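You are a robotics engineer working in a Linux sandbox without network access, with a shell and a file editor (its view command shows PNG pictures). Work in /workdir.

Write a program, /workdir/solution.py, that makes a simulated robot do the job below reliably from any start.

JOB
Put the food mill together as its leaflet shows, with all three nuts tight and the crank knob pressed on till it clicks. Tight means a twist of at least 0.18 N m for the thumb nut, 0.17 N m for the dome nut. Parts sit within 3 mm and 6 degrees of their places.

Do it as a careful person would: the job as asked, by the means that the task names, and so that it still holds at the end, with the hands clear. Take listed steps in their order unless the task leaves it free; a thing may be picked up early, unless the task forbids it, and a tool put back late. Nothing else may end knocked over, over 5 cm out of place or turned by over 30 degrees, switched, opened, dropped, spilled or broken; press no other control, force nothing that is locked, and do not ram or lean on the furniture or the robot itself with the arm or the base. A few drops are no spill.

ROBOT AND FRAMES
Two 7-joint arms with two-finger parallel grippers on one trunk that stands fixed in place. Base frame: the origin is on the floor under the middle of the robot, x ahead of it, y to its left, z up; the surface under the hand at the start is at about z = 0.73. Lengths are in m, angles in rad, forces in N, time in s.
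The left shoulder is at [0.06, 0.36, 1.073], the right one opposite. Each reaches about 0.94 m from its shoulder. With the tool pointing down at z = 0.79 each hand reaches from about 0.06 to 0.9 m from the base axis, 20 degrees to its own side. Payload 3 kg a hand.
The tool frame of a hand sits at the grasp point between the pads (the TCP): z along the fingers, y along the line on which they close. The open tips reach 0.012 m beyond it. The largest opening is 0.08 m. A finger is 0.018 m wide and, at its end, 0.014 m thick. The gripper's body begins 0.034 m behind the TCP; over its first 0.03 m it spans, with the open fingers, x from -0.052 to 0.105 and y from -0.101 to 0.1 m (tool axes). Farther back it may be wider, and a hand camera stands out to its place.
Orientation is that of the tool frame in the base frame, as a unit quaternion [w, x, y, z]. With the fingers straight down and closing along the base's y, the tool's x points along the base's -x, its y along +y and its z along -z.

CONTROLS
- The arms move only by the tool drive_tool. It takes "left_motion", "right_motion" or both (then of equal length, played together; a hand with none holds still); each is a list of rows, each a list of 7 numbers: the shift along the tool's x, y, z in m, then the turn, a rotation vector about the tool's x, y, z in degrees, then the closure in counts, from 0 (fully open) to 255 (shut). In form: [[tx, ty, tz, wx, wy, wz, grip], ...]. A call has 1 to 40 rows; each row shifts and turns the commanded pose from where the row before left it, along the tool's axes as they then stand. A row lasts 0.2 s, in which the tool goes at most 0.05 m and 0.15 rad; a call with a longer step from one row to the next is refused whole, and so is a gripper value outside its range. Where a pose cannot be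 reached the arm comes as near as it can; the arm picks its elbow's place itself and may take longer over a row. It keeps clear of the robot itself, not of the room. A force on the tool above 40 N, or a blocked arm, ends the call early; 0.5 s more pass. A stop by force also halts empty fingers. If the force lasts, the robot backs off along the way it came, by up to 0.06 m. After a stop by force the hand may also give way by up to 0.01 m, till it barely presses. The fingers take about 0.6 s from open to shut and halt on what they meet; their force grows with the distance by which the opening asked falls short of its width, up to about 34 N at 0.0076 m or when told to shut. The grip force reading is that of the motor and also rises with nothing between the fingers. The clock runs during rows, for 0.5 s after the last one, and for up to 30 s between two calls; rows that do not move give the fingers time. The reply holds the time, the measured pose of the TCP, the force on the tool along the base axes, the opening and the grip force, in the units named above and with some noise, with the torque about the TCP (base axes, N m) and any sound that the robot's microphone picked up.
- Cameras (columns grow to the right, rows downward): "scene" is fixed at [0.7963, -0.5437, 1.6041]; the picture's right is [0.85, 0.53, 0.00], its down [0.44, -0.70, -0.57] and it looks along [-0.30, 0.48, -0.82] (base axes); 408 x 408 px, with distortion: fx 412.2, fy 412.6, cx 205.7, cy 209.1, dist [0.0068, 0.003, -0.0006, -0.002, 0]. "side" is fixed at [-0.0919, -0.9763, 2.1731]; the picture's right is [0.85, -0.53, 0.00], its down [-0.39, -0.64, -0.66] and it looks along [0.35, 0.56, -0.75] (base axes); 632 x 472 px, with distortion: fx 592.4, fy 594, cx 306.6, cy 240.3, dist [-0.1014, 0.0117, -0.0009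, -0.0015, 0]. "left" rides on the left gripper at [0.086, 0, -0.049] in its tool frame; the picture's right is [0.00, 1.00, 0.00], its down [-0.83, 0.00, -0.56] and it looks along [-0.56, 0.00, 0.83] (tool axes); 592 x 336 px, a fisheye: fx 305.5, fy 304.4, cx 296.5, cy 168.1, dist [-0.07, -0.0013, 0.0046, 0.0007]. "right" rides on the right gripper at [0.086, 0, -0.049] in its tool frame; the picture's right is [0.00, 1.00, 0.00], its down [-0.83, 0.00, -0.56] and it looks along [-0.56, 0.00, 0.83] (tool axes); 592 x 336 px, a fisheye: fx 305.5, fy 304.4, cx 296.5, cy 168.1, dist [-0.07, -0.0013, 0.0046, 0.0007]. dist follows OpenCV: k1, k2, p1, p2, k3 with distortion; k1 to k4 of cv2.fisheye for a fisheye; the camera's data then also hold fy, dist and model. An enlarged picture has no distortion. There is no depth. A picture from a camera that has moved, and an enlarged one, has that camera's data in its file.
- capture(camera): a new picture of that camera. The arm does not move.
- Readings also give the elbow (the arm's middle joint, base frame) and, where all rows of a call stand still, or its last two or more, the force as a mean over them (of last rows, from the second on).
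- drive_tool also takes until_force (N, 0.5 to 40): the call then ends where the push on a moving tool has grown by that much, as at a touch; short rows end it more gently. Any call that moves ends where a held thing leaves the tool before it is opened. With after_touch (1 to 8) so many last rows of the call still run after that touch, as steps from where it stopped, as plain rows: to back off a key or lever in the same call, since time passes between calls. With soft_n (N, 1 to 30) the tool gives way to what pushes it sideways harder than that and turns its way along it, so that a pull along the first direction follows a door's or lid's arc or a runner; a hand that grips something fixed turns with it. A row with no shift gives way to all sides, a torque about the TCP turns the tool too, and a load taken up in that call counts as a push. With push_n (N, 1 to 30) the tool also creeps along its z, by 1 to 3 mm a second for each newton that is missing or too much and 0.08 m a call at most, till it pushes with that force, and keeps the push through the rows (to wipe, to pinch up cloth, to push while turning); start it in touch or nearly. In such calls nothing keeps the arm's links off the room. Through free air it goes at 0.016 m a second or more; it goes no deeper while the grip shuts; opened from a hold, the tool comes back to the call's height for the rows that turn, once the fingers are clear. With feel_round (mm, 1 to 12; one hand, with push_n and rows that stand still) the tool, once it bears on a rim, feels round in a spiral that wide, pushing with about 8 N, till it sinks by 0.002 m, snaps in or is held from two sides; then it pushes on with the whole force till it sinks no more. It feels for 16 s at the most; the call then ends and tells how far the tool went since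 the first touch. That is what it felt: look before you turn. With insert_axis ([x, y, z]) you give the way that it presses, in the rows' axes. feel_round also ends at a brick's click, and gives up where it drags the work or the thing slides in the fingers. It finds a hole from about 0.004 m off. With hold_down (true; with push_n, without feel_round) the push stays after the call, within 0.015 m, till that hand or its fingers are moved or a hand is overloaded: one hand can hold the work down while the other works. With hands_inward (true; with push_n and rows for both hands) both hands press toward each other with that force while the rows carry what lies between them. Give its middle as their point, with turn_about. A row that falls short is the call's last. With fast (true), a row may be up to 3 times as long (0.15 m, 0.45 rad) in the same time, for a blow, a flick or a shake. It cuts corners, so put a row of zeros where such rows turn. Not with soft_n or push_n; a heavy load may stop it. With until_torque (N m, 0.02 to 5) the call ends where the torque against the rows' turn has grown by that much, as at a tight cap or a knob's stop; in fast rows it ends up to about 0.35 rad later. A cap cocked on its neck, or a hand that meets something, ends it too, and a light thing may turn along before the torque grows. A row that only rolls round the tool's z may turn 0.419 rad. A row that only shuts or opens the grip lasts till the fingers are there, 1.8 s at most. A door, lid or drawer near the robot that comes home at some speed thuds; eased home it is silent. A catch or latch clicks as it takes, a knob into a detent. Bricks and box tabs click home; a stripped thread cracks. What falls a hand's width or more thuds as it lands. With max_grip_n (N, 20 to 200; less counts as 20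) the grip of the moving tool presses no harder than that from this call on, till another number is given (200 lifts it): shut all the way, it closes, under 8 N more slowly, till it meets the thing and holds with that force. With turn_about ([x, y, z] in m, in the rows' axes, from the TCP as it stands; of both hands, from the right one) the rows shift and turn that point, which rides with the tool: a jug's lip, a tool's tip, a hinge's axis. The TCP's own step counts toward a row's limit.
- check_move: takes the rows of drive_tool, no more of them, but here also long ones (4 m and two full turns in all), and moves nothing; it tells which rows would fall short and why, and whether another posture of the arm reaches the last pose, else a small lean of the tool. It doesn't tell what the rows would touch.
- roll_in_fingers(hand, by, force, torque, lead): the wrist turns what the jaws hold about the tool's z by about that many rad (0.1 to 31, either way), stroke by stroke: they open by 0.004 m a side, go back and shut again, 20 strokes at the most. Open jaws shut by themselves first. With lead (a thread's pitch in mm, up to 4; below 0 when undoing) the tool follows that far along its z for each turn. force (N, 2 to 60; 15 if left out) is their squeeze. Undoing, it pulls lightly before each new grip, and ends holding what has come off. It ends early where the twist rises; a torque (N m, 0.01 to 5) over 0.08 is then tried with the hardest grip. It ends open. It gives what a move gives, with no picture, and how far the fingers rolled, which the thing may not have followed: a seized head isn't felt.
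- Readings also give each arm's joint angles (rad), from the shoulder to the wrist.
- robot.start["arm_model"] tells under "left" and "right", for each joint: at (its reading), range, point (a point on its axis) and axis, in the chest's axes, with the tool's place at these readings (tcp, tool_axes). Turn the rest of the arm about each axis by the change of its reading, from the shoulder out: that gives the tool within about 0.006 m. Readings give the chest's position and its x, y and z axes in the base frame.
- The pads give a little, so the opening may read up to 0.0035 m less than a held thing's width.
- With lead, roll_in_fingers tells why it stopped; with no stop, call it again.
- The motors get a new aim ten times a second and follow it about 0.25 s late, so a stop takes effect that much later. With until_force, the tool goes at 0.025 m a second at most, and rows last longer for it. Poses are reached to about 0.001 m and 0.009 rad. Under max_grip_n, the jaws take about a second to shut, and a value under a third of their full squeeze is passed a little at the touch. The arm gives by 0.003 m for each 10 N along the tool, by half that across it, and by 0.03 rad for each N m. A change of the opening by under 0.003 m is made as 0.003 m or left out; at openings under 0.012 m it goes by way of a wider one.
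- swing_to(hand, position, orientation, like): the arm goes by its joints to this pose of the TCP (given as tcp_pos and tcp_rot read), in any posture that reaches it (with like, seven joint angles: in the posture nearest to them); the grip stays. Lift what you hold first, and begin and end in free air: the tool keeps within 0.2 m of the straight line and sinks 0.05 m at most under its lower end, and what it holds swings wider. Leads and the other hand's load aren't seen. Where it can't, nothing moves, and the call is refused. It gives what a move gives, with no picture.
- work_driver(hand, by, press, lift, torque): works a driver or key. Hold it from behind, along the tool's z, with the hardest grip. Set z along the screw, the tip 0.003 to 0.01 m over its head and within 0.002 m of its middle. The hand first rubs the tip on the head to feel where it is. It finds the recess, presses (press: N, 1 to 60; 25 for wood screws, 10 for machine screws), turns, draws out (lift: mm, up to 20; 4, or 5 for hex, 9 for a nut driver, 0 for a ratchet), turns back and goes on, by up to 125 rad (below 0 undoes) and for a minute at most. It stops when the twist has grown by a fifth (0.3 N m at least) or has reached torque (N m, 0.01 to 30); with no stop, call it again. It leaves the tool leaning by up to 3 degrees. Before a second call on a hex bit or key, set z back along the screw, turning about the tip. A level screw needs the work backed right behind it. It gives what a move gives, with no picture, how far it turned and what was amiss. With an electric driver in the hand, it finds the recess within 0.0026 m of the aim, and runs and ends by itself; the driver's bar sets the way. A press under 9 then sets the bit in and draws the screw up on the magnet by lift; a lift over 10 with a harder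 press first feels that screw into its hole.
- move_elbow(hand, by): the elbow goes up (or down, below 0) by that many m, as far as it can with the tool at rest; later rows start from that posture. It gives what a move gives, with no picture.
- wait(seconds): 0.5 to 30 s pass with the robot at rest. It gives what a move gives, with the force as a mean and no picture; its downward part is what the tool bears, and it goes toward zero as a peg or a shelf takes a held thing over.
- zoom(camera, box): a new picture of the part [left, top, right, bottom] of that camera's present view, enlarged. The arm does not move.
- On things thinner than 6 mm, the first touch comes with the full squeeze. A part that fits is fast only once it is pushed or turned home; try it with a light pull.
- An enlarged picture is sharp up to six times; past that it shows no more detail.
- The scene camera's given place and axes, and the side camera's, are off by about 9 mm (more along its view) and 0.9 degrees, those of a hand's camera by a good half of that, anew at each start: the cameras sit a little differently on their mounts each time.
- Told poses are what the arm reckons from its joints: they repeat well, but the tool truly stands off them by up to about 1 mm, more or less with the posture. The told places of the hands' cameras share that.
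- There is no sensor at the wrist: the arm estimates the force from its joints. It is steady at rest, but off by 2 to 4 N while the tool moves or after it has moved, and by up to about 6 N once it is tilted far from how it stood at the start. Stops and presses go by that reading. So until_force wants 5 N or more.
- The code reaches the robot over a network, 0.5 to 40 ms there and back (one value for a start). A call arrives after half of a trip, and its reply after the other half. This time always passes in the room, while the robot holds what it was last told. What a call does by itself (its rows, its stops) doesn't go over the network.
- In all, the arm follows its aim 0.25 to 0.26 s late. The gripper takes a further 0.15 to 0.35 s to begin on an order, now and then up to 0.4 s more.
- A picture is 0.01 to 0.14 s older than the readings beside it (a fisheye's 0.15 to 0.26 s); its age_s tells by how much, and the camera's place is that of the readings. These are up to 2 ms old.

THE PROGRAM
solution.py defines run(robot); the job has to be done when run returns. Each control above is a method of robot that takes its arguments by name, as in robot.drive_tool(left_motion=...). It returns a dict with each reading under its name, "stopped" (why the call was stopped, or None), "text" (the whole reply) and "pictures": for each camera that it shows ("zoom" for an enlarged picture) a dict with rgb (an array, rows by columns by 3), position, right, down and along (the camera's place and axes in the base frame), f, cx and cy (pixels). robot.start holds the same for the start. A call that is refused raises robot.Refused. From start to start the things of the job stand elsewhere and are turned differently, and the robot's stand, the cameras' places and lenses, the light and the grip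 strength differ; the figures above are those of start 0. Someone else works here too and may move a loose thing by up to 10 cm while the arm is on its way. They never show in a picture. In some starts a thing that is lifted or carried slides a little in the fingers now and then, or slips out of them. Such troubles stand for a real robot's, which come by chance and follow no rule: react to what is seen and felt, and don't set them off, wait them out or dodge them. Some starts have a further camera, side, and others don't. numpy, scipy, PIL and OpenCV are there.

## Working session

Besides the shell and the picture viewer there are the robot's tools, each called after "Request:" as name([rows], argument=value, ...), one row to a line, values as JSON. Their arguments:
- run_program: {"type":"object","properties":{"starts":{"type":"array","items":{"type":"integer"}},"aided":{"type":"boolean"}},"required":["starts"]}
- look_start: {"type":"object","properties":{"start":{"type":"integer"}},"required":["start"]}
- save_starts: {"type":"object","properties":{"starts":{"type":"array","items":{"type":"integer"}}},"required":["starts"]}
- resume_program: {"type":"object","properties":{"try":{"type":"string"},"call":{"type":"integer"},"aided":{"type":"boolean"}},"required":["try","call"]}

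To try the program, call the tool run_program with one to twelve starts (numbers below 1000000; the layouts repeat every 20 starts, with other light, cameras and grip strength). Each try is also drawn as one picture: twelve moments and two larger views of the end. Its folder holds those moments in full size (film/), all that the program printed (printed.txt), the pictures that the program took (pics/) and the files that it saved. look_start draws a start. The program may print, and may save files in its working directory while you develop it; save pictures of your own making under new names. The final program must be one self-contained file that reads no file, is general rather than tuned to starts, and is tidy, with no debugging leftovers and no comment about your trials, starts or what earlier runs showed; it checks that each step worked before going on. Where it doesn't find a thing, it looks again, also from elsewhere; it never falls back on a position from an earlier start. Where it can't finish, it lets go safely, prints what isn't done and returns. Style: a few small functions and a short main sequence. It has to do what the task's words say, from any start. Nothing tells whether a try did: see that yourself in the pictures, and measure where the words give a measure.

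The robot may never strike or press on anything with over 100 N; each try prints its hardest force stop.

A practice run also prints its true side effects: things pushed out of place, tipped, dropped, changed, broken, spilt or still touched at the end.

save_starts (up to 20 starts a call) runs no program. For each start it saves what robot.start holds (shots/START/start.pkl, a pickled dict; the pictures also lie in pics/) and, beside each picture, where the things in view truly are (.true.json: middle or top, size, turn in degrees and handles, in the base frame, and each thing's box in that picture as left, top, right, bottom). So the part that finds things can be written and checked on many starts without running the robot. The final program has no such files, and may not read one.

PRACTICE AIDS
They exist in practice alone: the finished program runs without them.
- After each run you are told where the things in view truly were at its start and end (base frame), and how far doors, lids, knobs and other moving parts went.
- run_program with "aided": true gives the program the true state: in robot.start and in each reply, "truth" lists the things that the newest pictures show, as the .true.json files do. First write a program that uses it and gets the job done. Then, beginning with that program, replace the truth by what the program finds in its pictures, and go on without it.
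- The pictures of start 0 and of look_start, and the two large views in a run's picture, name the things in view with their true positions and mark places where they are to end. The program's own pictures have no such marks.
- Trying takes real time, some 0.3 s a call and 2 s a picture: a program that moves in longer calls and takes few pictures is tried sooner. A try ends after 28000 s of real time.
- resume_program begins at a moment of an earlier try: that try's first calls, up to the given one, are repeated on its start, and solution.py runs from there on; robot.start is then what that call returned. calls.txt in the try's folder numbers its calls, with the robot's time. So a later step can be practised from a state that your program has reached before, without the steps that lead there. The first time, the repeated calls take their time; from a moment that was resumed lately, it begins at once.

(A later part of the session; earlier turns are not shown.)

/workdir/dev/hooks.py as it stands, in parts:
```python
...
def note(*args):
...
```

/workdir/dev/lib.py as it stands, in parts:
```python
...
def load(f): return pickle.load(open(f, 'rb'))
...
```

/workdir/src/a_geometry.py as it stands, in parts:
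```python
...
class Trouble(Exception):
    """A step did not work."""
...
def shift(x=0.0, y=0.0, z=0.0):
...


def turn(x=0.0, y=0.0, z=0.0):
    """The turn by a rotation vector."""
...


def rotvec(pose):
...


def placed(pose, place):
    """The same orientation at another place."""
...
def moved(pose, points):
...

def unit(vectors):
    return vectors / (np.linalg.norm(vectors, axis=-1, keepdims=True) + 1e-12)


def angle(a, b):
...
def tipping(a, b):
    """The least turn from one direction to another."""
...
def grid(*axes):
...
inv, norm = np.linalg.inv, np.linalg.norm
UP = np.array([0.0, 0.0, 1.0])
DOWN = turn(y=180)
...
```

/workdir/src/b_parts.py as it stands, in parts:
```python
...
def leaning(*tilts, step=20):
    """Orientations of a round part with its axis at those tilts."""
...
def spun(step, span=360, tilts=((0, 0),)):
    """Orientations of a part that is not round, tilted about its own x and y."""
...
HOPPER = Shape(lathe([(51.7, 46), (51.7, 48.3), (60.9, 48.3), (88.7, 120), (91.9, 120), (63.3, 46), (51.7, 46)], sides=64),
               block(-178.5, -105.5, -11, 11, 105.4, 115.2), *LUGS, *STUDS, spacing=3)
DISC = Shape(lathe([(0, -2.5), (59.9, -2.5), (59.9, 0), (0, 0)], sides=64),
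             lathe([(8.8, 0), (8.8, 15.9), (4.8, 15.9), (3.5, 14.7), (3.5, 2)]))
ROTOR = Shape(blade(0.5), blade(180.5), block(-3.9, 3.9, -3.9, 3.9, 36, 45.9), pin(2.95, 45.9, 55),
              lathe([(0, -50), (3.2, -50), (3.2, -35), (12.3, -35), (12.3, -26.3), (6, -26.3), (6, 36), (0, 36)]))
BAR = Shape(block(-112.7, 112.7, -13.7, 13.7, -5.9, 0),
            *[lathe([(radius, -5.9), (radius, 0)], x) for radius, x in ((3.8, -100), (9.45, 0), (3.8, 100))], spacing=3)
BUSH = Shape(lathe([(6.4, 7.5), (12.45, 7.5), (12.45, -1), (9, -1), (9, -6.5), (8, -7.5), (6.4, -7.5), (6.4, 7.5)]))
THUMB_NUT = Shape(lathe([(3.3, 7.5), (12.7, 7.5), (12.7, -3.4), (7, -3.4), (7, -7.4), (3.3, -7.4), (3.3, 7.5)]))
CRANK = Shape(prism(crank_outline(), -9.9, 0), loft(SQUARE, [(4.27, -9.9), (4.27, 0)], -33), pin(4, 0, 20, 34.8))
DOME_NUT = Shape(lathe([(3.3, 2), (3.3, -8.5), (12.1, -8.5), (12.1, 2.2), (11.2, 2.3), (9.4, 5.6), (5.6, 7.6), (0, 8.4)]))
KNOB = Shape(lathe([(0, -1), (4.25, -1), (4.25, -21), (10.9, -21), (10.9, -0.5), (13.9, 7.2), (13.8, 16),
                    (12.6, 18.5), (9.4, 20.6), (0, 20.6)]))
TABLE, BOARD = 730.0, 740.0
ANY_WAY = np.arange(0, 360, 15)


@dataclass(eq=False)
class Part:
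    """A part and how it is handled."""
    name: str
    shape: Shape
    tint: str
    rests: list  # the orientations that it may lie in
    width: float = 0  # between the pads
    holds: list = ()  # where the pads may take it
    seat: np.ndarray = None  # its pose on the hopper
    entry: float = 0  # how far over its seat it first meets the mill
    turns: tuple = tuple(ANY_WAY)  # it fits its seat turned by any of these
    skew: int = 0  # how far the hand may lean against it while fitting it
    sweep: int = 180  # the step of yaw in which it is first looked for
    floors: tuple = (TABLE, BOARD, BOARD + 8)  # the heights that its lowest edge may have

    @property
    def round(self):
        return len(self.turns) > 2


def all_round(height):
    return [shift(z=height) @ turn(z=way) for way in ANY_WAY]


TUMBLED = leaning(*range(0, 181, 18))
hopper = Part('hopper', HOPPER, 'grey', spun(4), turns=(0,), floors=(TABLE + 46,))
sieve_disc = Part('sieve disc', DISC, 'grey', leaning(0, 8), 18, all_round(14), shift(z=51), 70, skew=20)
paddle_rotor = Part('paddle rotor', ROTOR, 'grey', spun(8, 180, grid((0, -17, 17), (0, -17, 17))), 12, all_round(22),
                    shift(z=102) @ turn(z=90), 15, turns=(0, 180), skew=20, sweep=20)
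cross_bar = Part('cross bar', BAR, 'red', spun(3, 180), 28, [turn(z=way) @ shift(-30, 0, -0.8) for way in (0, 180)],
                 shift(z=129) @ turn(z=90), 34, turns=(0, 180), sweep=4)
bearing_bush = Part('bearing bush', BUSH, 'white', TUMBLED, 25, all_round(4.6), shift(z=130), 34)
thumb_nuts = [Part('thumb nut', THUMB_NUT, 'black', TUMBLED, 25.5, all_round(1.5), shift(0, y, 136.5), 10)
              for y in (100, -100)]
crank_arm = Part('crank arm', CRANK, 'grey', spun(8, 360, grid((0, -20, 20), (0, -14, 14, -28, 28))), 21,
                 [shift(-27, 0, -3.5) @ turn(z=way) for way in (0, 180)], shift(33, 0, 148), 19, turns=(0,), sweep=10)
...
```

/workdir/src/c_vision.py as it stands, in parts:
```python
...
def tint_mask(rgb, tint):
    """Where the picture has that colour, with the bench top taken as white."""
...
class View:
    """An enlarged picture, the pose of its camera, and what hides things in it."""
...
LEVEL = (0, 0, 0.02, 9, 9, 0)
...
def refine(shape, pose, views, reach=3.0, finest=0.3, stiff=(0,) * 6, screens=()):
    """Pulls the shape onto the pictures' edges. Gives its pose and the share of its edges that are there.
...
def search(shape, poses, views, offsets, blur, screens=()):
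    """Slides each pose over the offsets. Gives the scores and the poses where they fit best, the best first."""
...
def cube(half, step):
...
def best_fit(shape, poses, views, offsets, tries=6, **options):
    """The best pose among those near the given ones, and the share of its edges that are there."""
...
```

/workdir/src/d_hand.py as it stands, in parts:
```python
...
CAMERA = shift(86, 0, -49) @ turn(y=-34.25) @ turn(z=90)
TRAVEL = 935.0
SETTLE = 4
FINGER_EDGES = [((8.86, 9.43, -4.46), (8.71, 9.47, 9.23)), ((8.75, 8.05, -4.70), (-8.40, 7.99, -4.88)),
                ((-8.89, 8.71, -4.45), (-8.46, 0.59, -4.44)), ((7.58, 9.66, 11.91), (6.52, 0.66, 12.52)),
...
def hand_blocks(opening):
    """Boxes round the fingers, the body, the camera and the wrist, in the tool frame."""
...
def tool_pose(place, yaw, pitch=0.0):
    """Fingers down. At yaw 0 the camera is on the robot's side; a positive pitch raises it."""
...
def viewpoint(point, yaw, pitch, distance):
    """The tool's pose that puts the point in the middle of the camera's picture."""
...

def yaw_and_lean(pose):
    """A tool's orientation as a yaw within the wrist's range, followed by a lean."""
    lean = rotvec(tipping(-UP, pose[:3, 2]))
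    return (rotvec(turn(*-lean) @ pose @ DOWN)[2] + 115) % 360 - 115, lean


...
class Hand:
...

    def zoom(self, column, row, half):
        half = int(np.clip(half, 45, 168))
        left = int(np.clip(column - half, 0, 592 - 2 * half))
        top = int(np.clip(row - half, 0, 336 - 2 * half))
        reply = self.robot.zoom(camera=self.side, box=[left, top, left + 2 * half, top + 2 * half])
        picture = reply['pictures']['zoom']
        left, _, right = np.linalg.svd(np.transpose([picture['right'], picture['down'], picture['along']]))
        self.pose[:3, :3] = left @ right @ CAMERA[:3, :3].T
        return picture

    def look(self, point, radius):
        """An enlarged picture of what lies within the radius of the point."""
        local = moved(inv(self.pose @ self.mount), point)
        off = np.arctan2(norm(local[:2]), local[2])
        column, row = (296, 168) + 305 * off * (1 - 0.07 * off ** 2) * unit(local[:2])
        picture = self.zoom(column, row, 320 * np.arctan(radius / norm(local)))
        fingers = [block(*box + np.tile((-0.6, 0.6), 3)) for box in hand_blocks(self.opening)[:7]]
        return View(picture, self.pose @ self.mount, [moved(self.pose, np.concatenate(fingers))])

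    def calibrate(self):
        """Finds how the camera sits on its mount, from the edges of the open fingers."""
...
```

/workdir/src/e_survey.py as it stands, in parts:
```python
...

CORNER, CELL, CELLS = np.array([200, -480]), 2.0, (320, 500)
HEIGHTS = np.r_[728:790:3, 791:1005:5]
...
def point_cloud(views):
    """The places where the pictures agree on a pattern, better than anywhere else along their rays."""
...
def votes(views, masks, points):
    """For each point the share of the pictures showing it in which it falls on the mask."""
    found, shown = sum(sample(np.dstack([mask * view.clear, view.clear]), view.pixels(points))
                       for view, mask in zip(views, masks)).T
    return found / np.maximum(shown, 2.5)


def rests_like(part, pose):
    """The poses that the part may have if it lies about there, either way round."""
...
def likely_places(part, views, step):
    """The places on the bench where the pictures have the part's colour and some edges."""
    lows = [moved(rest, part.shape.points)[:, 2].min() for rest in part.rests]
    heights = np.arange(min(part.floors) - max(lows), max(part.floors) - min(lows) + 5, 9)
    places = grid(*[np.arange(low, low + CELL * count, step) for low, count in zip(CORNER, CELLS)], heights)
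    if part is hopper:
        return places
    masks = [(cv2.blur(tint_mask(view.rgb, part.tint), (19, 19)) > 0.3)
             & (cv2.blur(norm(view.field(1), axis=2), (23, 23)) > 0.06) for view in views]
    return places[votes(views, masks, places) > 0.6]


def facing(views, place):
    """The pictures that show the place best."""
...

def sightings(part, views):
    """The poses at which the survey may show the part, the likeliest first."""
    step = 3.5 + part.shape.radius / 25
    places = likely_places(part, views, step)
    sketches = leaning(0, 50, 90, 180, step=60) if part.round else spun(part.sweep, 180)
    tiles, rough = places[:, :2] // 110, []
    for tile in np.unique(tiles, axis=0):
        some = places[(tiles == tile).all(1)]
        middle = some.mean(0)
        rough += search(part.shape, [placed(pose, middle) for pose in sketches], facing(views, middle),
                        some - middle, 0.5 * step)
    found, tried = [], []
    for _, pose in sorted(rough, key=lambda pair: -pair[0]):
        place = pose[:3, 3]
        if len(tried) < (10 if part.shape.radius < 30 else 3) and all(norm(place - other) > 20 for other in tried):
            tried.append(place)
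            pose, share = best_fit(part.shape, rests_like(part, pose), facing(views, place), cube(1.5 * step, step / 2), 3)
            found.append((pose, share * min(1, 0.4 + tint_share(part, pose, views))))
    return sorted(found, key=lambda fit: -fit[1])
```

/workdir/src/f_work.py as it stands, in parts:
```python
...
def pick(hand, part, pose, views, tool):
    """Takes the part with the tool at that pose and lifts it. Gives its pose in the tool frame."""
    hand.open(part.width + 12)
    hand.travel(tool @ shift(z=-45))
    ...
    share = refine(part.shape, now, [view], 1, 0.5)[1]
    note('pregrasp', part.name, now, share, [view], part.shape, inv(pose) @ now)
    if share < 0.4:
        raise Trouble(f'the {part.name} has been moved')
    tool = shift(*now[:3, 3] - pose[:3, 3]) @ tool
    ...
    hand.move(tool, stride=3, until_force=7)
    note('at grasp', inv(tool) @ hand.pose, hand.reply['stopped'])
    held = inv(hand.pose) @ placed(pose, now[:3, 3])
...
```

View /workdir/v/a.png

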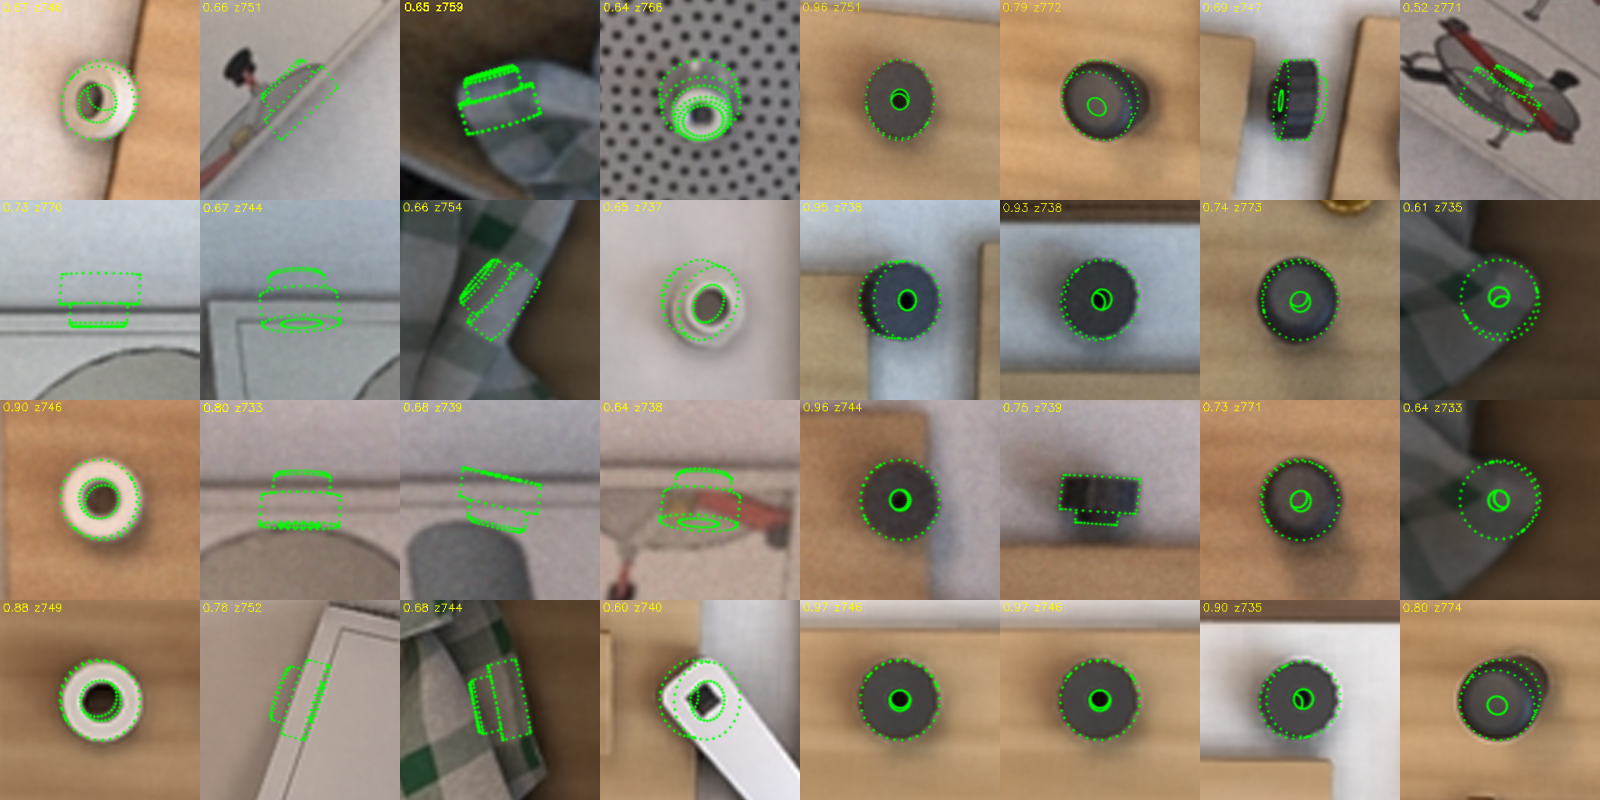

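```bash
cd /workdir; python - <<'EOF'
p='src/b_parts.py'; s=open(p).read()
i=s.index('TABLE, BOARD')
s=s[:i]+'''TABLE, BOARD = 730.0, 740.0


@dataclass(eq=False)
class Part:
    """A part and how it is handled."""
    name: str
    shape: Shape
    tint: str
    rests: list  # the orientations that it may lie in
    seat: np.ndarray  # its pose in the hopper's frame
    host: 'Part' = None  # the part that it sits on
    holds: list = ()  # where the pads may take it to fit it, and how wide it is there
    entry: float = 0  # how far over its seat it first meets the mill
    proud: float = 1.5  # how far over its seat it may stop when it is set on
    spare_holds: list = ()  # where else they may take it to lay it down anew
    fold: int = 12  # in how many ways it fits its seat
    skew: int = 0  # how far the hand may lean against it while fitting it
    sweep: int = 180  # the step of yaw in which it is first looked for
    floors: tuple = (TABLE, BOARD + 8)  # the range of heights that its lowest edge may have

    @property
    def round(self):
        return self.fold > 2


def holds(width, x, z, step=15):
    return [(shift(x, 0, z) @ turn(z=way), width) for way in range(0, 360, step)]


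TUMBLED = leaning(*range(0, 181, 18))
hopper = Part('hopper', HOPPER, 'grey', spun(4), np.eye(4), fold=1, floors=(TABLE + 46,))
sieve_disc = Part('sieve disc', DISC, 'grey', leaning(0, 8), shift(z=51), hopper, holds(18, 0, 14), 70, skew=20)
paddle_rotor = Part('paddle rotor', ROTOR, 'grey', spun(8, 180, grid((0, -17, 17), (0, -17, 17))),
                    shift(z=102) @ turn(z=90), sieve_disc, holds(12, 0, 22), 15, fold=2, skew=20, sweep=20)
cross_bar = Part('cross bar', BAR, 'red', spun(3, 180), shift(z=129) @ turn(z=90), hopper,
                 holds(28, -30, -0.8, 180) + holds(28, 30, -0.8, 180), 34, fold=2, skew=10, sweep=4)
bearing_bush = Part('bearing bush', BUSH, 'white', TUMBLED, shift(z=130), hopper, holds(25, 0, 4.6), 34)
thumb_nuts = [Part('thumb nut', THUMB_NUT, 'black', TUMBLED, shift(0, y, 136.5), hopper, holds(25.5, 0, 1.5), 10, 7)
              for y in (100, -100)]
crank_arm = Part('crank arm', CRANK, 'grey', spun(8, 360, grid((0, -20, 20), (0, -14, 14, -28, 28))), shift(33, 0, 148),
                 paddle_rotor, holds(21, -27, -3.5, 180), 19, fold=1, sweep=10,
                 spare_holds=holds(19, -5, -3.5, 180) + holds(18, 15, -3.5, 180) + holds(8, 34.8, 9, 30))
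dome_nut = Part('dome nut', DOME_NUT, 'gold', TUMBLED, shift(z=156.5), paddle_rotor, holds(24.5, 0, -2.3), 9, 7)
crank_knob = Part('crank knob', KNOB, 'black', leaning(0, 65, 84, 105, 180, step=15), shift(67.8, 0, 169), crank_arm,
                  holds(28, 0, 11.5), 20, 18.5)


'''
open(p,'w').write(s)

p='src/d_hand.py'; s=open(p).read()
i=s.index('def yaw_and_lean'); j=s.index('    def zoom(')
s=s[:i]+'''def gaps(tool, opening, points, approach=0):
    """How far each point is from each box of the hand, as it comes along its fingers to that pose."""
    blocks, local = hand_blocks(opening)[:, None], moved(inv(tool), points)
    local = local[(local[:, 2] < 25) & (abs(local[:, :2]) < 120).all(1)]
    return norm(np.maximum(blocks[..., 0::2] - (0, 0, approach) - local, local - blocks[..., 1::2]).clip(0), axis=2)


class Hand:
    """One arm with its gripper and its camera."""

    def __init__(self, robot, side):
        self.robot, self.side, self.grip, self.mount = robot, side, 0, CAMERA
        self.sign = 1 if side == 'left' else -1
        self.shoulder = np.array([60, 360 * self.sign, 1073])
        self.home = tool_pose((330, 500 * self.sign, 1100), 0)
        self.load, self.heard = None, ''
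        self.read(robot.start)

    def read(self, reply):
        w, *xyz = reply[self.side + '_tcp_rot']
        self.pose = shift(*np.multiply(reply[self.side + '_tcp_pos'], 1000))
        self.pose[:3, :3] = Rotation.from_quat([*xyz, w]).as_matrix()
        self.opening, self.stopped = reply[self.side + '_opening'] * 1000, reply.get('stopped')
        self.heard += str(reply.get('heard', ''))
        return reply

    def yaw_and_lean(self, pose):
        """A tool's orientation as a yaw within the wrist's range, followed by a lean."""
        lean, least = rotvec(tipping(-UP, pose[:3, 2])), -180 - 65 * self.sign
        return (rotvec(turn(*-lean) @ pose @ DOWN)[2] - least) % 360 + least, lean

    def rows(self, poses, stride, sweep):
        """The rows of drive_tool that lead through the poses."""
        path = [self.pose]
        for start, goal in zip([self.pose, *poses], poses):
            (yaw0, lean0), (yaw1, lean1) = self.yaw_and_lean(start), self.yaw_and_lean(goal)
            way = goal[:3, 3] - start[:3, 3]
            if abs(yaw1 - yaw0) > 350:
                yaw1 -= 360 * np.sign(yaw1 - yaw0)
            count = int(max(norm(way) / stride, (abs(yaw1 - yaw0) + norm(lean1 - lean0)) / sweep)) + 1
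            for part in np.arange(1, count + 1) / count:
                path.append(shift(*start[:3, 3] + part * way) @ turn(*lean0 + part * (lean1 - lean0))
                            @ turn(z=yaw0 + part * (yaw1 - yaw0)) @ DOWN)
        steps = [inv(a) @ b for a, b in zip(path, path[1:])]
        return [[*(step[:3, 3] / 1000).tolist(), *rotvec(step).tolist(), self.grip] for step in steps]

    def still(self, count):
        return [[0, 0, 0, 0, 0, 0, self.grip]] * count

    def drive(self, rows, **guards):
        for first in range(0, len(rows), 40):
            self.read(self.robot.drive_tool(**{self.side + '_motion': rows[first:first + 40]}, **guards))
            if self.stopped:
                note('stopped', self.side, self.pose, self.stopped[:90])
                return

    def move(self, *poses, stride=35.0, **guards):
        self.drive(self.rows(poses, stride, 8) + self.still(3), **guards)

    def feel(self, goal):
        """Moves slowly, and stops at a touch."""
        self.move(goal, stride=2, until_force=7)

    def push(self, way, force, **options):
        self.drive(self.still(4), push_n=force, insert_axis=(way @ self.pose[:3, :3]).tolist(), **options)

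    def open(self, width):
        self.grip = int(np.clip(255 * (1 - width / 80), 0, 255))
        self.drive(self.still(1))

    def roll(self, by, torque):
        """Screws a nut down by that many rad. Tells how far the fingers went."""
        reply = self.read(self.robot.roll_in_fingers(hand=self.side, by=by, force=15, torque=torque, lead=1))
        self.grip = int(255 * (1 - self.opening / 80))
        return reply['fingers rolled']

    def route(self, *goals, height=TRAVEL):
        """The way through the goals: each time up, across at the height or above, and down."""
        poses = []
        for start, goal in zip([self.pose, *goals], goals):
            poses += [shift(z=max(0, height - pose[2, 3])) @ pose for pose in (start, goal)] + [goal]
        return poses

    def travel(self, goal):
        hang = max(0, moved(self.load.held, self.load.part.shape.points)[:, 2].max() - 40) if self.load else 0
        self.move(*self.route(goal, height=TRAVEL + hang))
        if not self.stopped and apart(self.pose, goal) > 5:
            self.move(goal)
        if self.stopped or apart(self.pose, goal) > 5:
            note('travel', self.side, self.pose, goal)
            raise Trouble(f'the {self.side} hand did not get where it was sent')

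    def park(self):
        if apart(self.pose, self.home) > 20:
            self.travel(self.home)

    def stretch(self, pose):
        """How far the wrist is from the shoulder with the tool at that pose."""
        x, y, z = (self.shoulder - pose[:3, 3]) @ pose[:3, :3]
        return np.hypot(np.hypot(x, y) - 88, z + 210)

    def bearing(self, pose):
        x, y, _ = pose[:3, 3] - self.shoulder
        return np.degrees(np.arctan2(y, x))

    def reaches(self, *goals):
        if max(map(self.stretch, goals)) > 712:
            return False
        rows = self.rows(self.route(*goals), 400, 90)
        return 'would fall short' not in self.robot.check_move(**{self.side + '_motion': rows})['text']

    def awkward(self, tool):
        """A cost for poses near the ends of the arm's reach and of its wrist's range."""
        yaw = (self.bearing(tool) - self.yaw_and_lean(tool)[0]) * self.sign
        return abs(yaw - 10) / 40 + max(0, abs(yaw - 45) - 125) / 4 + max(0, self.stretch(tool) - 685) ** 2 / 50

    def crowding(self, tool, opening, obstacles):
        """A cost for all that the hand and the wrist come too near to, at that pose and on the way in."""
        margins = np.array([3] * 6 + [10] * 5)[:, None]
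        cost = ((1 - gaps(tool, opening, obstacles, 50) / margins).clip(0) ** 2).max(0).sum()
        backward = moved(tipping(-UP, tool[:3, 2]) @ turn(z=self.bearing(tool)), (-88, 0, 0))
        wrist = moved(tool, (0, 0, -210)) + backward
        corners = moved(tool, np.concatenate([grid(*box.reshape(3, 2)) for box in hand_blocks(opening)[6:]]))
        low = min(corners[:, 2].min(), wrist[2] - 65)
        return cost + (1 - norm(obstacles - wrist, axis=1) / 80).clip(0).sum() + 10 * max(0, TABLE + 5 - low)

'''+s[j:]
s=s.replace("SETTLE = 4\n","").replace("TRAVEL = 935.0","TRAVEL = 955.0")
s=s.replace('''        return View(picture, self.pose @ self.mount, [moved(self.pose, np.concatenate(fingers))])''',
'''        screens = [moved(self.pose, np.concatenate(fingers))]
        if self.load and norm(point - self.pose[:3, 3]) > 40:
            screens.append(moved(self.pose @ self.load.held, self.load.part.shape.faces))
        return View(picture, self.pose @ self.mount, screens)''')
open(p,'w').write(s)

p='src/a_geometry.py'; s=open(p).read()
s=s.replace('''def unit(vectors):''','''def apart(pose, other):
    return norm(pose[:3, 3] - other[:3, 3])


def unit(vectors):''')
open(p,'w').write(s)

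p='src/e_survey.py'; s=open(p).read()
s=s.replace("2.0, (320, 500)","2.0, (380, 520)").replace("np.maximum(shown, 2.5)","np.maximum(shown, 3.5)")
s=s.replace('''    places = grid(*[np.arange(low, low + CELL * count, step) for low, count in zip(CORNER, CELLS)], heights)
''','''    places = grid(np.arange(210, 830, step), np.arange(-440, 500, step), heights)
''')
i=s.index("def sightings")
s=s[:i]+'''def plausible(part, pose, views):
    """How well the part at that pose agrees with the pictures' colours and with lying on the bench."""
    if part is hopper:
        return 1
    tinted = votes(views, [tint_mask(view.rgb, part.tint) for view in views], moved(pose, part.shape.points[::7] * 0.8))
    low = moved(pose, part.shape.points)[:, 2].min()
    return min(1, 0.3 + tinted.mean()) * np.interp(low, (716, 724, 752, 766), (0.5, 1, 1, 0.5))


def sightings(part, views, emptied=()):
    """The poses at which the survey may show the part, the likeliest first."""
    step = 3.5 + part.shape.radius / 25
    places = likely_places(part, views, step)
    sketches = leaning(0, 50, 90, 180, step=60) if part.round else spun(part.sweep, 180)
    tiles, rough = places[:, :2] // 110, []
    for tile in np.unique(tiles, axis=0):
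        some = places[(tiles == tile).all(1)]
        middle = some.mean(0)
        rough += search(part.shape, [placed(pose, middle) for pose in sketches], facing(views, middle),
                        some - middle, 0.5 * step)
    found = []
    for pose in distinct(rough, emptied)[:10 if part.shape.radius < 30 else 3]:
        pose, share = best_fit(part.shape, rests_like(part, pose), facing(views, pose[:3, 3]),
                               cube(1.5 * step, step / 2), 3)
        found.append((share * plausible(part, pose, views), pose))
    note('sightings', part.name, [(round(s, 2), *p[:3, 3].round().astype(int).tolist()) for s, p in sorted(found, key=lambda f: -f[0])[:4]])
    return distinct(found, emptied)


def distinct(scored, taken):
    """The best of the scored poses at each place that is not taken."""
    poses = []
    for _, pose in sorted(scored, key=lambda pair: -pair[0]):
        if all(norm(pose[:2, 3] - other[:2, 3]) > 17 for other in [*poses, *taken]):
            poses.append(pose)
    return poses


def columns(points):
    """The points, thinned out, and the space under them."""
    points = np.concatenate([points[points[:, 2] - drop > BOARD * (drop > 0)] - (0, 0, drop) for drop in range(0, 260, 14)])
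    return points[np.unique(points // (4, 4, 4), axis=0, return_index=True)[1]]


'''
open(p,'w').write(s)
EOF
cat > src/f_bench.py <<'EOF'
# ---------------------------------------------------------------- what the robot knows

class Bench:
    """The two hands, the latest survey, and the mill with the parts that are on it."""

    def __init__(self, robot):
        self.hands = self.right, self.left = Hand(robot, 'right'), Hand(robot, 'left')
        self.mill, self.fitted = None, {hopper: np.eye(4)}

    def use(self, hand):
        """Gets the other hand out of the way."""
        (self.left if hand is self.right else self.right).park()
        return hand

    def survey(self):
        """Looks at the whole bench from all round, for the boards and for all that stands up."""
        self.views, self.emptied = [], []
        for hand in sorted(self.hands, key=lambda hand: hand.side):
            middle = np.array([550, 65 + 165 * self.use(hand).sign, TABLE])
            if not hand.load:
                hand.open(80)
            for yaw in (215, 145, 75, 5, -65):
                hand.move(*hand.route(viewpoint(middle, -hand.sign * yaw, 10, 520)))
                self.views.append(hand.look(middle, 1000))
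        floor = grid(np.arange(210, 830, 4), np.arange(-440, 560, 4), (BOARD,))
        self.boards = floor[votes(self.views, [tint_mask(view.rgb, 'wood') for view in self.views], floor) > 0.7]
        cloud = point_cloud(self.views)
        on_board = cKDTree(self.boards[:, :2]).query(cloud[:, :2])[0] < 6
        self.things = cloud[cloud[:, 2] > np.where(on_board, BOARD, TABLE) + 5.5]
        dump('ring', self.views)

    def forget(self, part, pose):
        """Notes that the part no longer lies there."""
        self.things = self.without(part, pose)
        self.emptied.append(pose)

    def without(self, part, pose):
        return self.things[cKDTree(moved(pose, part.shape.points)).query(self.things)[0] > 7]

    def obstacles(self, place, part=None, pose=None):
        """Points on all things near the place, except on the part at that pose."""
        points = self.without(part, pose) if part else self.things
        if self.mill is not None:
            local = moved(inv(self.mill), points)
            points = np.concatenate([points[norm(local[:, :2], axis=1) > 118], self.mill_points(part)])
        points = np.concatenate([columns(points[norm(points[:, :2] - place[:2], axis=1) < 330]), self.boards])
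        return points[norm(points[:, :2] - place[:2], axis=1) < 330]

    def mill_points(self, but=None):
        return np.concatenate([moved(self.mill @ pose, part.shape.points)
                               for part, pose in self.fitted.items() if part is not but])

    def screens(self, but=None):
        return [moved(self.mill @ pose, part.shape.faces) for part, pose in self.fitted.items() if part is not but]

    def seat(self, part):
        """Where the part belongs, as its host now stands."""
        return self.mill @ self.fitted[part.host] @ inv(part.host.seat) @ part.seat


# ---------------------------------------------------------------- looking closely

def two_views(bench, hand, pose, radius, *details):
    """Pictures of the place from two sides, each followed by those of the details (place and radius)."""
    place, obstacles = pose[:3, 3], bench.obstacles(pose[:3, 3])
    options = []
    for yaw, further in grid(hand.bearing(pose) + np.arange(-135, 181, 45), (0, 90)):
        tool = viewpoint(place, yaw, 5, (330 if radius > 45 else 210) + further)
        options.append((hand.awkward(tool) + hand.crowding(shift(z=-20) @ tool, 80, obstacles) + further / 15, tool))
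    views, sides = [], []
    for cost, tool in sorted(options, key=lambda option: option[0]):
        if cost < 40 and all(angle(tool[:3, 1], side) > 60 for side in sides) and bench.use(hand).reaches(tool):
            hand.travel(tool)
            views += [hand.look(*detail) for detail in [(place, radius), *details]]
            sides.append(tool[:3, 1])
            if len(sides) == 2:
                return views
    raise Trouble('the camera cannot get a good view')


def inspect(bench, part, guess):
    """Measures how a loose part lies near the guess. Gives its pose, the share of its edges seen, and the pictures."""
    hand = bench.right if bench.right.stretch(placed(DOWN, guess[:3, 3])) < 700 else bench.left
    views = two_views(bench, hand, guess, part.shape.radius + 20)
    screens = bench.screens(part) if apart(guess, bench.mill) < 220 else ()
    poses = [guess, *rests_like(part, guess)]
    rough = search(part.shape, poses[::5], views, cube(15, 3), 2.5, screens)[0][1]
    pose, share = best_fit(part.shape, [placed(pose, rough[:3, 3]) for pose in poses], views, cube(4.5, 1.5),
                           screens=screens)
    if part.round:
        x, y, z = pose[:3, 2]
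        pose = placed(turn(z=np.degrees(np.arctan2(y, x))) @ turn(y=angle(UP, (x, y, z))), pose[:3, 3])
    note('inspect', part.name, pose, share, views, part.shape, 'tilt', angle(UP, pose[:3, 2]))
    return pose, share, views


def locate(bench, part, last_seen):
    """Finds a loose part: where it was last seen, else where the survey shows it, else by a new survey."""
    def guesses():
        if last_seen is not None:
            yield last_seen
        else:
            yield from sightings(part, bench.views, bench.emptied)[:1]
        bench.survey()
        yield from sightings(part, bench.views)[:5]

    for guess in guesses():
        with suppress(Trouble):
            pose, share, views = inspect(bench, part, guess)
            if share > 0.6 and plausible(part, pose, views * 2) > 0.5:
                return pose, views
    raise Trouble(f'the {part.name} is nowhere to be seen')


def look_at_mill(bench, *parts):
    """Measures the hopper and those parts on it. Tells for each how far it is off its seat, if it is there."""
    for attempt in range(3):
        if attempt:
            bench.survey()
        if attempt or bench.mill is None:
            bench.mill = sightings(hopper, bench.views)[0]
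        details = [(bench.seat(part)[:3, 3], 45) for part in parts[:1] if part.shape.radius < 50]
        views = two_views(bench, bench.right, bench.mill @ shift(-10, 0, 120), 140, *details)
        level = tipping(bench.mill[:3, 2], UP) @ bench.mill
        poses = [placed(level, (*bench.mill[:2, 3], TABLE)) @ turn(z=yaw) for yaw in range(-12, 13, 2)]
        steps, wide = np.arange(-18, 19, 2), views[::1 + len(details)]
        bench.mill = search(HOPPER, poses, wide, grid(steps, steps, (0,)), 1.5)[0][1]
        bench.mill, share = refine(HOPPER, bench.mill, wide, 2.5, 0.5, LEVEL, bench.screens(hopper))
        note('mill', bench.mill, share, wide, HOPPER)
        if share > 0.45:
            return [measure(bench, part, views) for part in parts[::-1] if part is not hopper][::-1]
    raise Trouble('the hopper is nowhere to be seen')


def measure(bench, part, views):
    """Fits a part on the mill. Gives how far it is off its seat, in the seat's axes, or None if it isn't there."""
    seat = bench.seat(part)
    yaws = [0] if part.round else np.arange(-180, 180, 4 * part.fold) / part.fold
    poses = [seat @ inv(part.seat) @ turn(z=yaw) @ part.seat for yaw in yaws]
    offsets = grid(np.arange(-3, 4, 1.5), np.arange(-3, 4, 1.5), np.arange(-4.5, part.proud + 7, 1.5))
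    pose, share = best_fit(part.shape, poses, views, offsets, 3, screens=bench.screens(part))
    if part.round:
        pose = placed(tipping(seat[:3, 2], pose[:3, 2]) @ seat, pose[:3, 3])
    hold = part.holds[0][0]
    off = moved(inv(seat), (pose @ hold)[:3, 3]) - hold[:3, 3]
    note('measure', part.name, pose, share, views, part.shape, off, inv(seat) @ pose)
    if share < 0.45 or angle(seat[:3, 2], pose[:3, 2]) > 12:
        return None
    if part in bench.fitted:
        bench.fitted[part] = inv(bench.mill) @ pose
    return off


def in_hand(hand):
    """Measures anew how the load lies in the fingers."""
    part, held = hand.load.part, hand.load.held
    view = hand.look(moved(hand.pose, (10, 0, 18)), min(part.shape.radius + 12, 70))
    hand.drive(hand.still(1))
    if abs(hand.opening - hand.load.width) > 4.5:
        raise Trouble(f'the {part.name} has slipped out of the fingers')
    poses = [hand.pose @ shift(z=7.5) @ turn(y=pitch) @ shift(z=-7.5) @ held for pitch in range(-24, 25, 6)]
    offsets = grid(np.arange(-8, 8.1), [-1, 0, 1], np.arange(-4, 12.1)) @ hand.pose[:3, :3].T
    pose, share = best_fit(part.shape, poses, [view], offsets, 3)
    if part.round:
        pose = placed(tipping((hand.pose @ held)[:3, 2], pose[:3, 2]) @ hand.pose @ held, pose[:3, 3])
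    note('in hand', part.name, pose, share, [view], part.shape, inv(hand.pose) @ pose @ inv(held), hand.opening)
    if share < 0.45:
        raise Trouble(f'the {part.name} cannot be made out in the fingers')
    hand.load.held = inv(hand.pose) @ pose


EOF
git init -q 2>/dev/null; mv src/f_work.py dev/old_f_work.py
cat > src/g_handling.py <<'EOF'
# ---------------------------------------------------------------- choosing a grip

SPARE = 9  # how much wider than a part the fingers open


@dataclass
class Grip:
    """A way to take a part: the tool's pose, and the part's pose in the tool frame."""
    part: Part
    hand: Hand
    tool: np.ndarray
    held: np.ndarray
    width: float
    skew: float
    cost: float


def lowest_tip(tool, opening):
    return moved(tool, grid((-8, 8), (-opening / 2 - 14, opening / 2 + 14), (11.5,)))[:, 2].min()


def grips(hand, part, pose, holds, skews, obstacles):
    """The grips on the part that lie within the hand's reach."""
    floor = moved(pose, part.shape.points)[:, 2].min() + 1
    for (hold, width), skew, cant in itertools.product(holds, skews, (0,) if part.round else (0, -8, 8, -16, 16)):
        tool = pose @ hold @ turn(y=skew) @ turn(x=cant) @ DOWN @ shift(z=-7.5)
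        least = max(0, floor - lowest_tip(tool, width))
        if tool[2, 2] < -0.62 and abs(tool[2, 1]) < 0.3 and hand.stretch(tool) < 712:
            for rise in np.arange(least, 6.5, 3)[:2]:
                raised = shift(z=rise) @ tool
                cost = (2 * rise + abs(cant) + 30 * abs(tool[2, 1]) + angle(-UP, tool[:3, 2]) / 6
                        + hand.awkward(raised) + hand.crowding(raised, width + SPARE, obstacles))
                yield Grip(part, hand, raised, inv(raised) @ pose, width, skew, cost)


def ways_to_fit(bench, hand, part, pose, obstacles):
    """Grips with which the part can go straight onto the mill: cost, grip, and the tool's pose there."""
    seat, mill = bench.seat(part), bench.mill_points(part)
    found = grips(hand, part, pose, part.holds, range(-part.skew, part.skew + 1, 5), obstacles)
    for grip, yaw in itertools.product(found, np.arange(0, 360, 360 / part.fold)):
        goal = seat @ turn(z=yaw) @ inv(grip.held)
        if hand.stretch(goal) < 712:
            clear = shift(z=24 * (part is sieve_disc)) @ goal
            crowding = hand.crowding(clear, grip.width + SPARE, mill) / 2
            yield grip.cost + abs(grip.skew) / 2 + hand.awkward(goal) + crowding, grip, goal


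def ways_to_lay(hand, part, pose, obstacles):
    """Grips with which the part can be laid down anew, as upright as the hand can turn it."""
    skews = range(-150, 151, 6) if part.round else range(-30, 31, 10)
    for grip in grips(hand, part, pose, [*part.holds, *part.spare_holds], skews, obstacles):
        pitch = np.clip(grip.skew, -26, 44)
        yield grip.cost + 40 + abs(pitch) / 6 + max(0, abs(grip.skew - pitch) - 6) * 1.5, grip, None


def free_spot(bench, grip):
    """The tool's pose that lays the part on a free stretch of board, handy for the right hand."""
    hand, radius, pitch = grip.hand, grip.part.shape.radius + 16, np.clip(grip.skew, -26, 44)
    spots = bench.boards[(bench.boards[:, :2] % 20 < 4).all(1)]
    bare = cKDTree(bench.boards).query_ball_point(spots, radius, return_length=True) * 16 / (np.pi * radius ** 2)
    near = cKDTree(bench.things[:, :2]).query_ball_point(spots[:, :2], radius, return_length=True)
    costs = 200 * (0.97 - bare).clip(0) + near + [bench.right.awkward(placed(DOWN, spot)) * 3 for spot in spots]
    costs += norm(spots[:, :2] - (450, 50), axis=1) / 30
    level = turn(z=rotvec(grip.held @ DOWN)[2] * 0)
    options = []
    for index in np.argsort(costs)[:8]:
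        obstacles = bench.obstacles(spots[index], grip.part, grip.tool @ grip.held)
        for yaw in range(0, 360, 30):
            tool = tool_pose(spots[index], yaw, pitch)
            part = moved(tool @ grip.held, grip.part.shape.points)
            tool = shift(*spots[index][:2] - part[:, :2].mean(0),
                         BOARD - min(part[:, 2].min(), lowest_tip(tool, grip.width))) @ tool
            again = tool_pose(tool[:3, 3] + 4 * UP, yaw, np.clip(pitch - grip.skew, -26, 44))
            options.append((costs[index] + sum(hand.awkward(pose) + hand.crowding(shift(z=3) @ pose, grip.width + SPARE, obstacles)
                                               for pose in (tool, again)), tool))
    for cost, tool in sorted(options, key=lambda option: option[0])[:10]:
        if hand.reaches(grip.tool, tool):
            note('spot', cost, tool)
            return tool
    return None


def plan(bench, part, pose):
    """The best grip, the tool's pose to which it leads, and whether that is on the mill."""
    obstacles, options = bench.obstacles(pose[:3, 3], part, pose), []
    for hand in bench.hands:
        ways = list(ways_to_lay(hand, part, pose, obstacles)) if part is not paddle_rotor else []
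        if hand is bench.right or part.skew:
            ways += ways_to_fit(bench, hand, part, pose, obstacles)
        options += [(cost + 5 * (hand is bench.left), grip, goal) for cost, grip, goal in ways]
    failed = []
    for cost, grip, goal in sorted(options, key=lambda option: option[0]):
        if len(failed) > 12 or cost > 400:
            break
        if any(other.hand is grip.hand and norm(rotvec(inv(other.tool) @ grip.tool)) < 10 for other in failed):
            continue
        hand = bench.use(grip.hand)
        if goal is not None and hand.reaches(grip.tool, goal):
            note('plan fit', hand.side, cost, grip.cost, grip.skew, hand.yaw_and_lean(grip.tool), hand.yaw_and_lean(goal), len(failed))
            return grip, goal, True
        if goal is None and hand.reaches(grip.tool) and (spot := free_spot(bench, grip)) is not None:
            note('plan lay', hand.side, cost, grip.cost, grip.skew, grip.width, hand.yaw_and_lean(grip.tool), hand.yaw_and_lean(spot), len(failed))
            return grip, spot, False
        failed.append(grip)
    raise Trouble(f'there is no way to take the {part.name}')


# ---------------------------------------------------------------- handling

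def pick(bench, grip, views):
    """Takes the part and lifts it."""
    part, hand, pose = grip.part, grip.hand, grip.tool @ grip.held
    hand.open(grip.width + SPARE)
    hand.travel(grip.tool @ shift(z=-45))
    view = hand.look(pose[:3, 3], min(part.shape.radius + 8, 70))
    now, _ = refine(part.shape, pose, [*views, view], 2, 0.4)
    seen, share = refine(part.shape, now, [view], 1.5, 0.5)
    note('pregrasp', part.name, now, share, [view], part.shape, now[:3, 3] - pose[:3, 3], seen[:3, 3] - now[:3, 3])
    if share < 0.45:
        raise Trouble(f'the {part.name} has been moved')
    tool = shift(*now[:3, 3] - pose[:3, 3]) @ grip.tool
    hand.move(tool @ shift(z=-22), stride=12, until_force=8)
    hand.feel(tool)
    note('at grasp', inv(tool) @ hand.pose)
    if apart(hand.pose, tool) > 4:
        raise Trouble(f'the fingers met something on the way to the {part.name}')
    hand.load = replace(grip, tool=hand.pose, held=inv(hand.pose) @ placed(pose, now[:3, 3]))
    hand.open(0)
    bench.forget(part, pose)
    hand.move(shift(z=30) @ hand.pose, stride=8)
    in_hand(hand)


def release(hand):
    """Opens the fingers and draws them back."""
    hand.open(hand.opening + SPARE + 2)
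    hand.load = None
    hand.move(hand.pose @ shift(z=-25), stride=10)
    hand.move(shift(z=40) @ hand.pose)


def lay_down(hand, tool):
    """Sets the load down with the tool about there, and lets go. Gives the pose that it had."""
    hand.travel(shift(z=25) @ tool)
    hand.feel(shift(z=-4) @ tool)
    pose = hand.pose @ hand.load.held
    note('laid', pose, hand.pose[:3, 3] - tool[:3, 3])
    release(hand)
    return pose


def recover(bench):
    """After trouble: puts back what is still held, and raises the hands."""
    for hand in bench.hands[::-1]:
        with suppress(Trouble):
            if hand.load and hand.opening > 2:
                lay_down(hand, hand.load.tool)
        if hand.opening < 2 or not hand.load:
            hand.load = None
            if hand.pose[2, 3] < TRAVEL:
                hand.move(hand.pose @ shift(z=-35), stride=8)
                hand.move(shift(z=max(0, TRAVEL - hand.pose[2, 3])) @ hand.pose)


def hover(bench, hand, way):
    """Carries the load to just over its seat, turned by way, and makes sure that the mill is still there."""
    part = hand.load.part
    for _ in range(3):
        seat = bench.seat(part) @ way
        hand.travel(seat @ shift(z=part.entry + (60 if part is paddle_rotor else 20)) @ inv(hand.load.held))
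        in_hand(hand)
        view = hand.look(moved(bench.mill, (0, 0, 60)), 1000)
        mill, share = refine(HOPPER, bench.mill, [view], 2, 0.6, LEVEL, bench.screens(hopper))
        note('hover', mill, share, [view], HOPPER, inv(bench.mill) @ mill)
        if share > 0.35 and apart(mill, bench.mill) < 3:
            return seat
        look_at_mill(bench, part.host)
    raise Trouble('the hopper does not stay in its place')


def lower_disc(bench, hand, seat):
    """Lowers the disc into the bowl as far as the rim lets the hand go."""
    goal, rim = seat @ inv(hand.load.held), bench.mill_points()
    goal = next(shift(z=rise) @ goal for rise in range(90) if gaps(shift(z=rise) @ goal, 30, rim).min(initial=9) > 2.5)
    hand.move(shift(z=12) @ goal, stride=10)
    hand.feel(goal)
    note('disc let go', inv(seat) @ hand.pose @ hand.load.held)


def set_on(bench, hand, goal):
    """Carries the load to the mill and sets it on its seat, feeling for the hole if it must."""
    part = hand.load.part
    way = placed(inv(bench.seat(part)) @ goal @ hand.load.first, (0, 0, 0))
    for _ in range(3):
        seat = hover(bench, hand, way)
        if part is sieve_disc:
            return lower_disc(bench, hand, seat)
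        hand.move(seat @ shift(z=part.entry + 3) @ inv(hand.load.held), stride=10, until_force=8)
        hand.feel(seat @ shift(z=-3) @ inv(hand.load.held))
        note('down', inv(seat) @ hand.pose @ hand.load.held)
        if (inv(seat) @ hand.pose @ hand.load.held)[2, 3] > part.proud:
            hand.push(-seat[:3, 2], 10, feel_round=4)
            note('felt', inv(seat) @ hand.pose @ hand.load.held)
        in_hand(hand)
        off = inv(seat) @ hand.pose @ hand.load.held
        note('off', off)
        if off[2, 3] < part.proud + 2 and norm(off[:2, 3]) < 4.5 and angle(UP, off[:3, 2]) < 9:
            return
        hand.move(seat @ shift(z=part.entry + 20) @ inv(seat) @ hand.pose, stride=8)
    raise Trouble(f'the {part.name} does not go onto its seat')


EOF
cat > src/h_steps.py <<'EOF'
# ---------------------------------------------------------------- fastening

def reach_round(bench, part, yaw):
    """Puts the right hand's open fingers round a part that is on its seat. Gives the tool's pose."""
    hand = bench.right
    hold, width = part.holds[0]
    tool = tool_pose(moved(bench.seat(part) @ hold, (0, 0, 9)), yaw)
    hand.open(width + 12)
    hand.load = None
    if apart(hand.pose, tool) > 15:
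        bench.use(hand).travel(shift(z=45) @ tool)
        hand.feel(placed(tool, tool[:3, 3]))
    hand.move(tool, stride=4)
    return tool


def screw_down(hand, tool, stroke):
    """Turns a nut till it is tight, in strokes that each begin with the tool like that."""
    turned = 0
    while turned < 75:
        hand.move(placed(tool, (*hand.pose[:2, 3], tool[2, 3])))
        turned += hand.roll(stroke, 0.21)
        note('rolled', turned, hand.pose[:3, 3] - tool[:3, 3], hand.stopped)
        if hand.stopped and 'twist' in hand.stopped:
            hand.move(placed(tool, (*hand.pose[:2, 3], tool[2, 3])))
            note('last', hand.roll(0.9, 0.3), hand.stopped)
            return True
        if hand.stopped:
            break
    return False


def tighten_thumb_nut(bench, part):
    hand = bench.right
    tight = screw_down(hand, reach_round(bench, part, hand.bearing(bench.seat(part)) + 100), 15)
    hand.move(shift(z=60) @ hand.pose, stride=15)
    return tight


def tighten_dome_nut(bench, part):
    """The rotor turns with this nut, so the left fingertips stand in the crank's way."""
    right, left, axis = bench.right, bench.left, placed(np.eye(4), bench.mill[:3, 3])
    stops = {way: axis @ turn(z=way) @ tool_pose((-74, 0, 150), 0, -55)
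             for way in left.bearing(axis) + np.array([0, -12, 12, -25, 25, -40])}
    way = min(stops, key=lambda way: left.crowding(stops[way], 0, bench.mill_points()) + abs(way - left.bearing(axis)) / 9)
    tool = reach_round(bench, part, way + 208)
    left.open(0)
    left.travel(stops[way] @ shift(z=-110))
    left.move(stops[way], stride=5, until_force=9)
    tight = apart(left.pose, stops[way]) < 5 and screw_down(right, tool, 1)
    left.move(left.pose @ shift(z=-110), stride=12)
    left.park()
    if tight:
        back = (rotvec(bench.mill)[2] - way - 19) % 360 - 180
        middle = right.bearing(axis) + 60
        right.move(tool_pose(right.pose[:3, 3], middle - back / 2))
        right.open(0)
        right.move(tool_pose(right.pose[:3, 3], middle + back / 2))
        right.open(40)
    right.move(shift(z=60) @ right.pose, stride=15)
    return tight


def press_knob(bench, part):
    hand = bench.right
    if not hand.load:
        reach_round(bench, part, hand.bearing(bench.seat(part)))
        hand.open(0)
    for force in (12, 18, 24, 30, 30):
        if 'snap' in hand.heard or 'click' in hand.heard:
            break
        hand.push(-bench.seat(part)[:3, 2], force)
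        note('pressed', force, hand.pose, hand.heard)
    hand.move(shift(z=1.5) @ hand.pose)
    release(hand)
    return 'snap' in hand.heard or 'click' in hand.heard


def let_go(bench, part):
    release(next(hand for hand in bench.hands if hand.load))
    return True


# ---------------------------------------------------------------- the job

def bring(bench, part, last_seen):
    """Takes the part to its seat, laying it down anew on the way if it lies badly. The hand keeps hold of it."""
    for _ in range(5):
        pose, views = locate(bench, part, last_seen.get(part))
        last_seen[part] = pose
        grip, goal, onto_mill = plan(bench, part, pose)
        pick(bench, grip, views)
        grip.hand.heard, grip.hand.load.first = '', grip.held
        if onto_mill:
            return set_on(bench, grip.hand, goal)
        last_seen[part] = lay_down(grip.hand, goal)
    raise Trouble(f'the {part.name} does not come to lie so that it can be fitted')


def fit(bench, part, fasten, following):
    """Does one step of the leaflet, and tries again until the pictures show the part on its seat."""
    last_seen, started = {}, False
    for attempt in range(7):
        try:
            if not started:
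                bring(bench, part, last_seen)
                last_seen[part] = bench.seat(part)
            started = fasten is not let_go
            fast = fasten(bench, part)
            off = look_at_mill(bench, part, part.host)[0]
            if fast and off is not None and norm(off) < 3:
                bench.fitted[part] = inv(bench.mill) @ bench.seat(part)
                return
            started = started and off is not None and norm(off[:2]) < 3
            print(f'The {part.name} is not yet right.')
        except (Trouble, bench.right.robot.Refused) as trouble:
            print(f'Trouble: {trouble}.')
            note('TROUBLE', trouble)
            recover(bench)
    raise Trouble(f'the {part.name} could not be fitted')


STEPS = [(sieve_disc, let_go), (paddle_rotor, let_go), (cross_bar, let_go), (bearing_bush, let_go),
         *[(nut, tighten_thumb_nut) for nut in thumb_nuts],
         (crank_arm, let_go), (dome_nut, tighten_dome_nut), (crank_knob, press_knob)]


def run(robot):
    bench = Bench(robot)
    try:
        for hand in bench.hands:
            hand.calibrate()
        bench.survey()
        look_at_mill(bench)
        for part, fasten in STEPS:
            fit(bench, part, fasten)
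        print('The food mill is assembled.')
    except (Trouble, robot.Refused) as trouble:
        print(f'Giving up: {trouble}. Not fitted:', ', '.join(part.name for part, _ in STEPS if part not in bench.fitted))
        recover(bench)
    for hand in bench.hands:
        with suppress(Trouble):
            hand.park()
EOF
```

```text
(no output)
```

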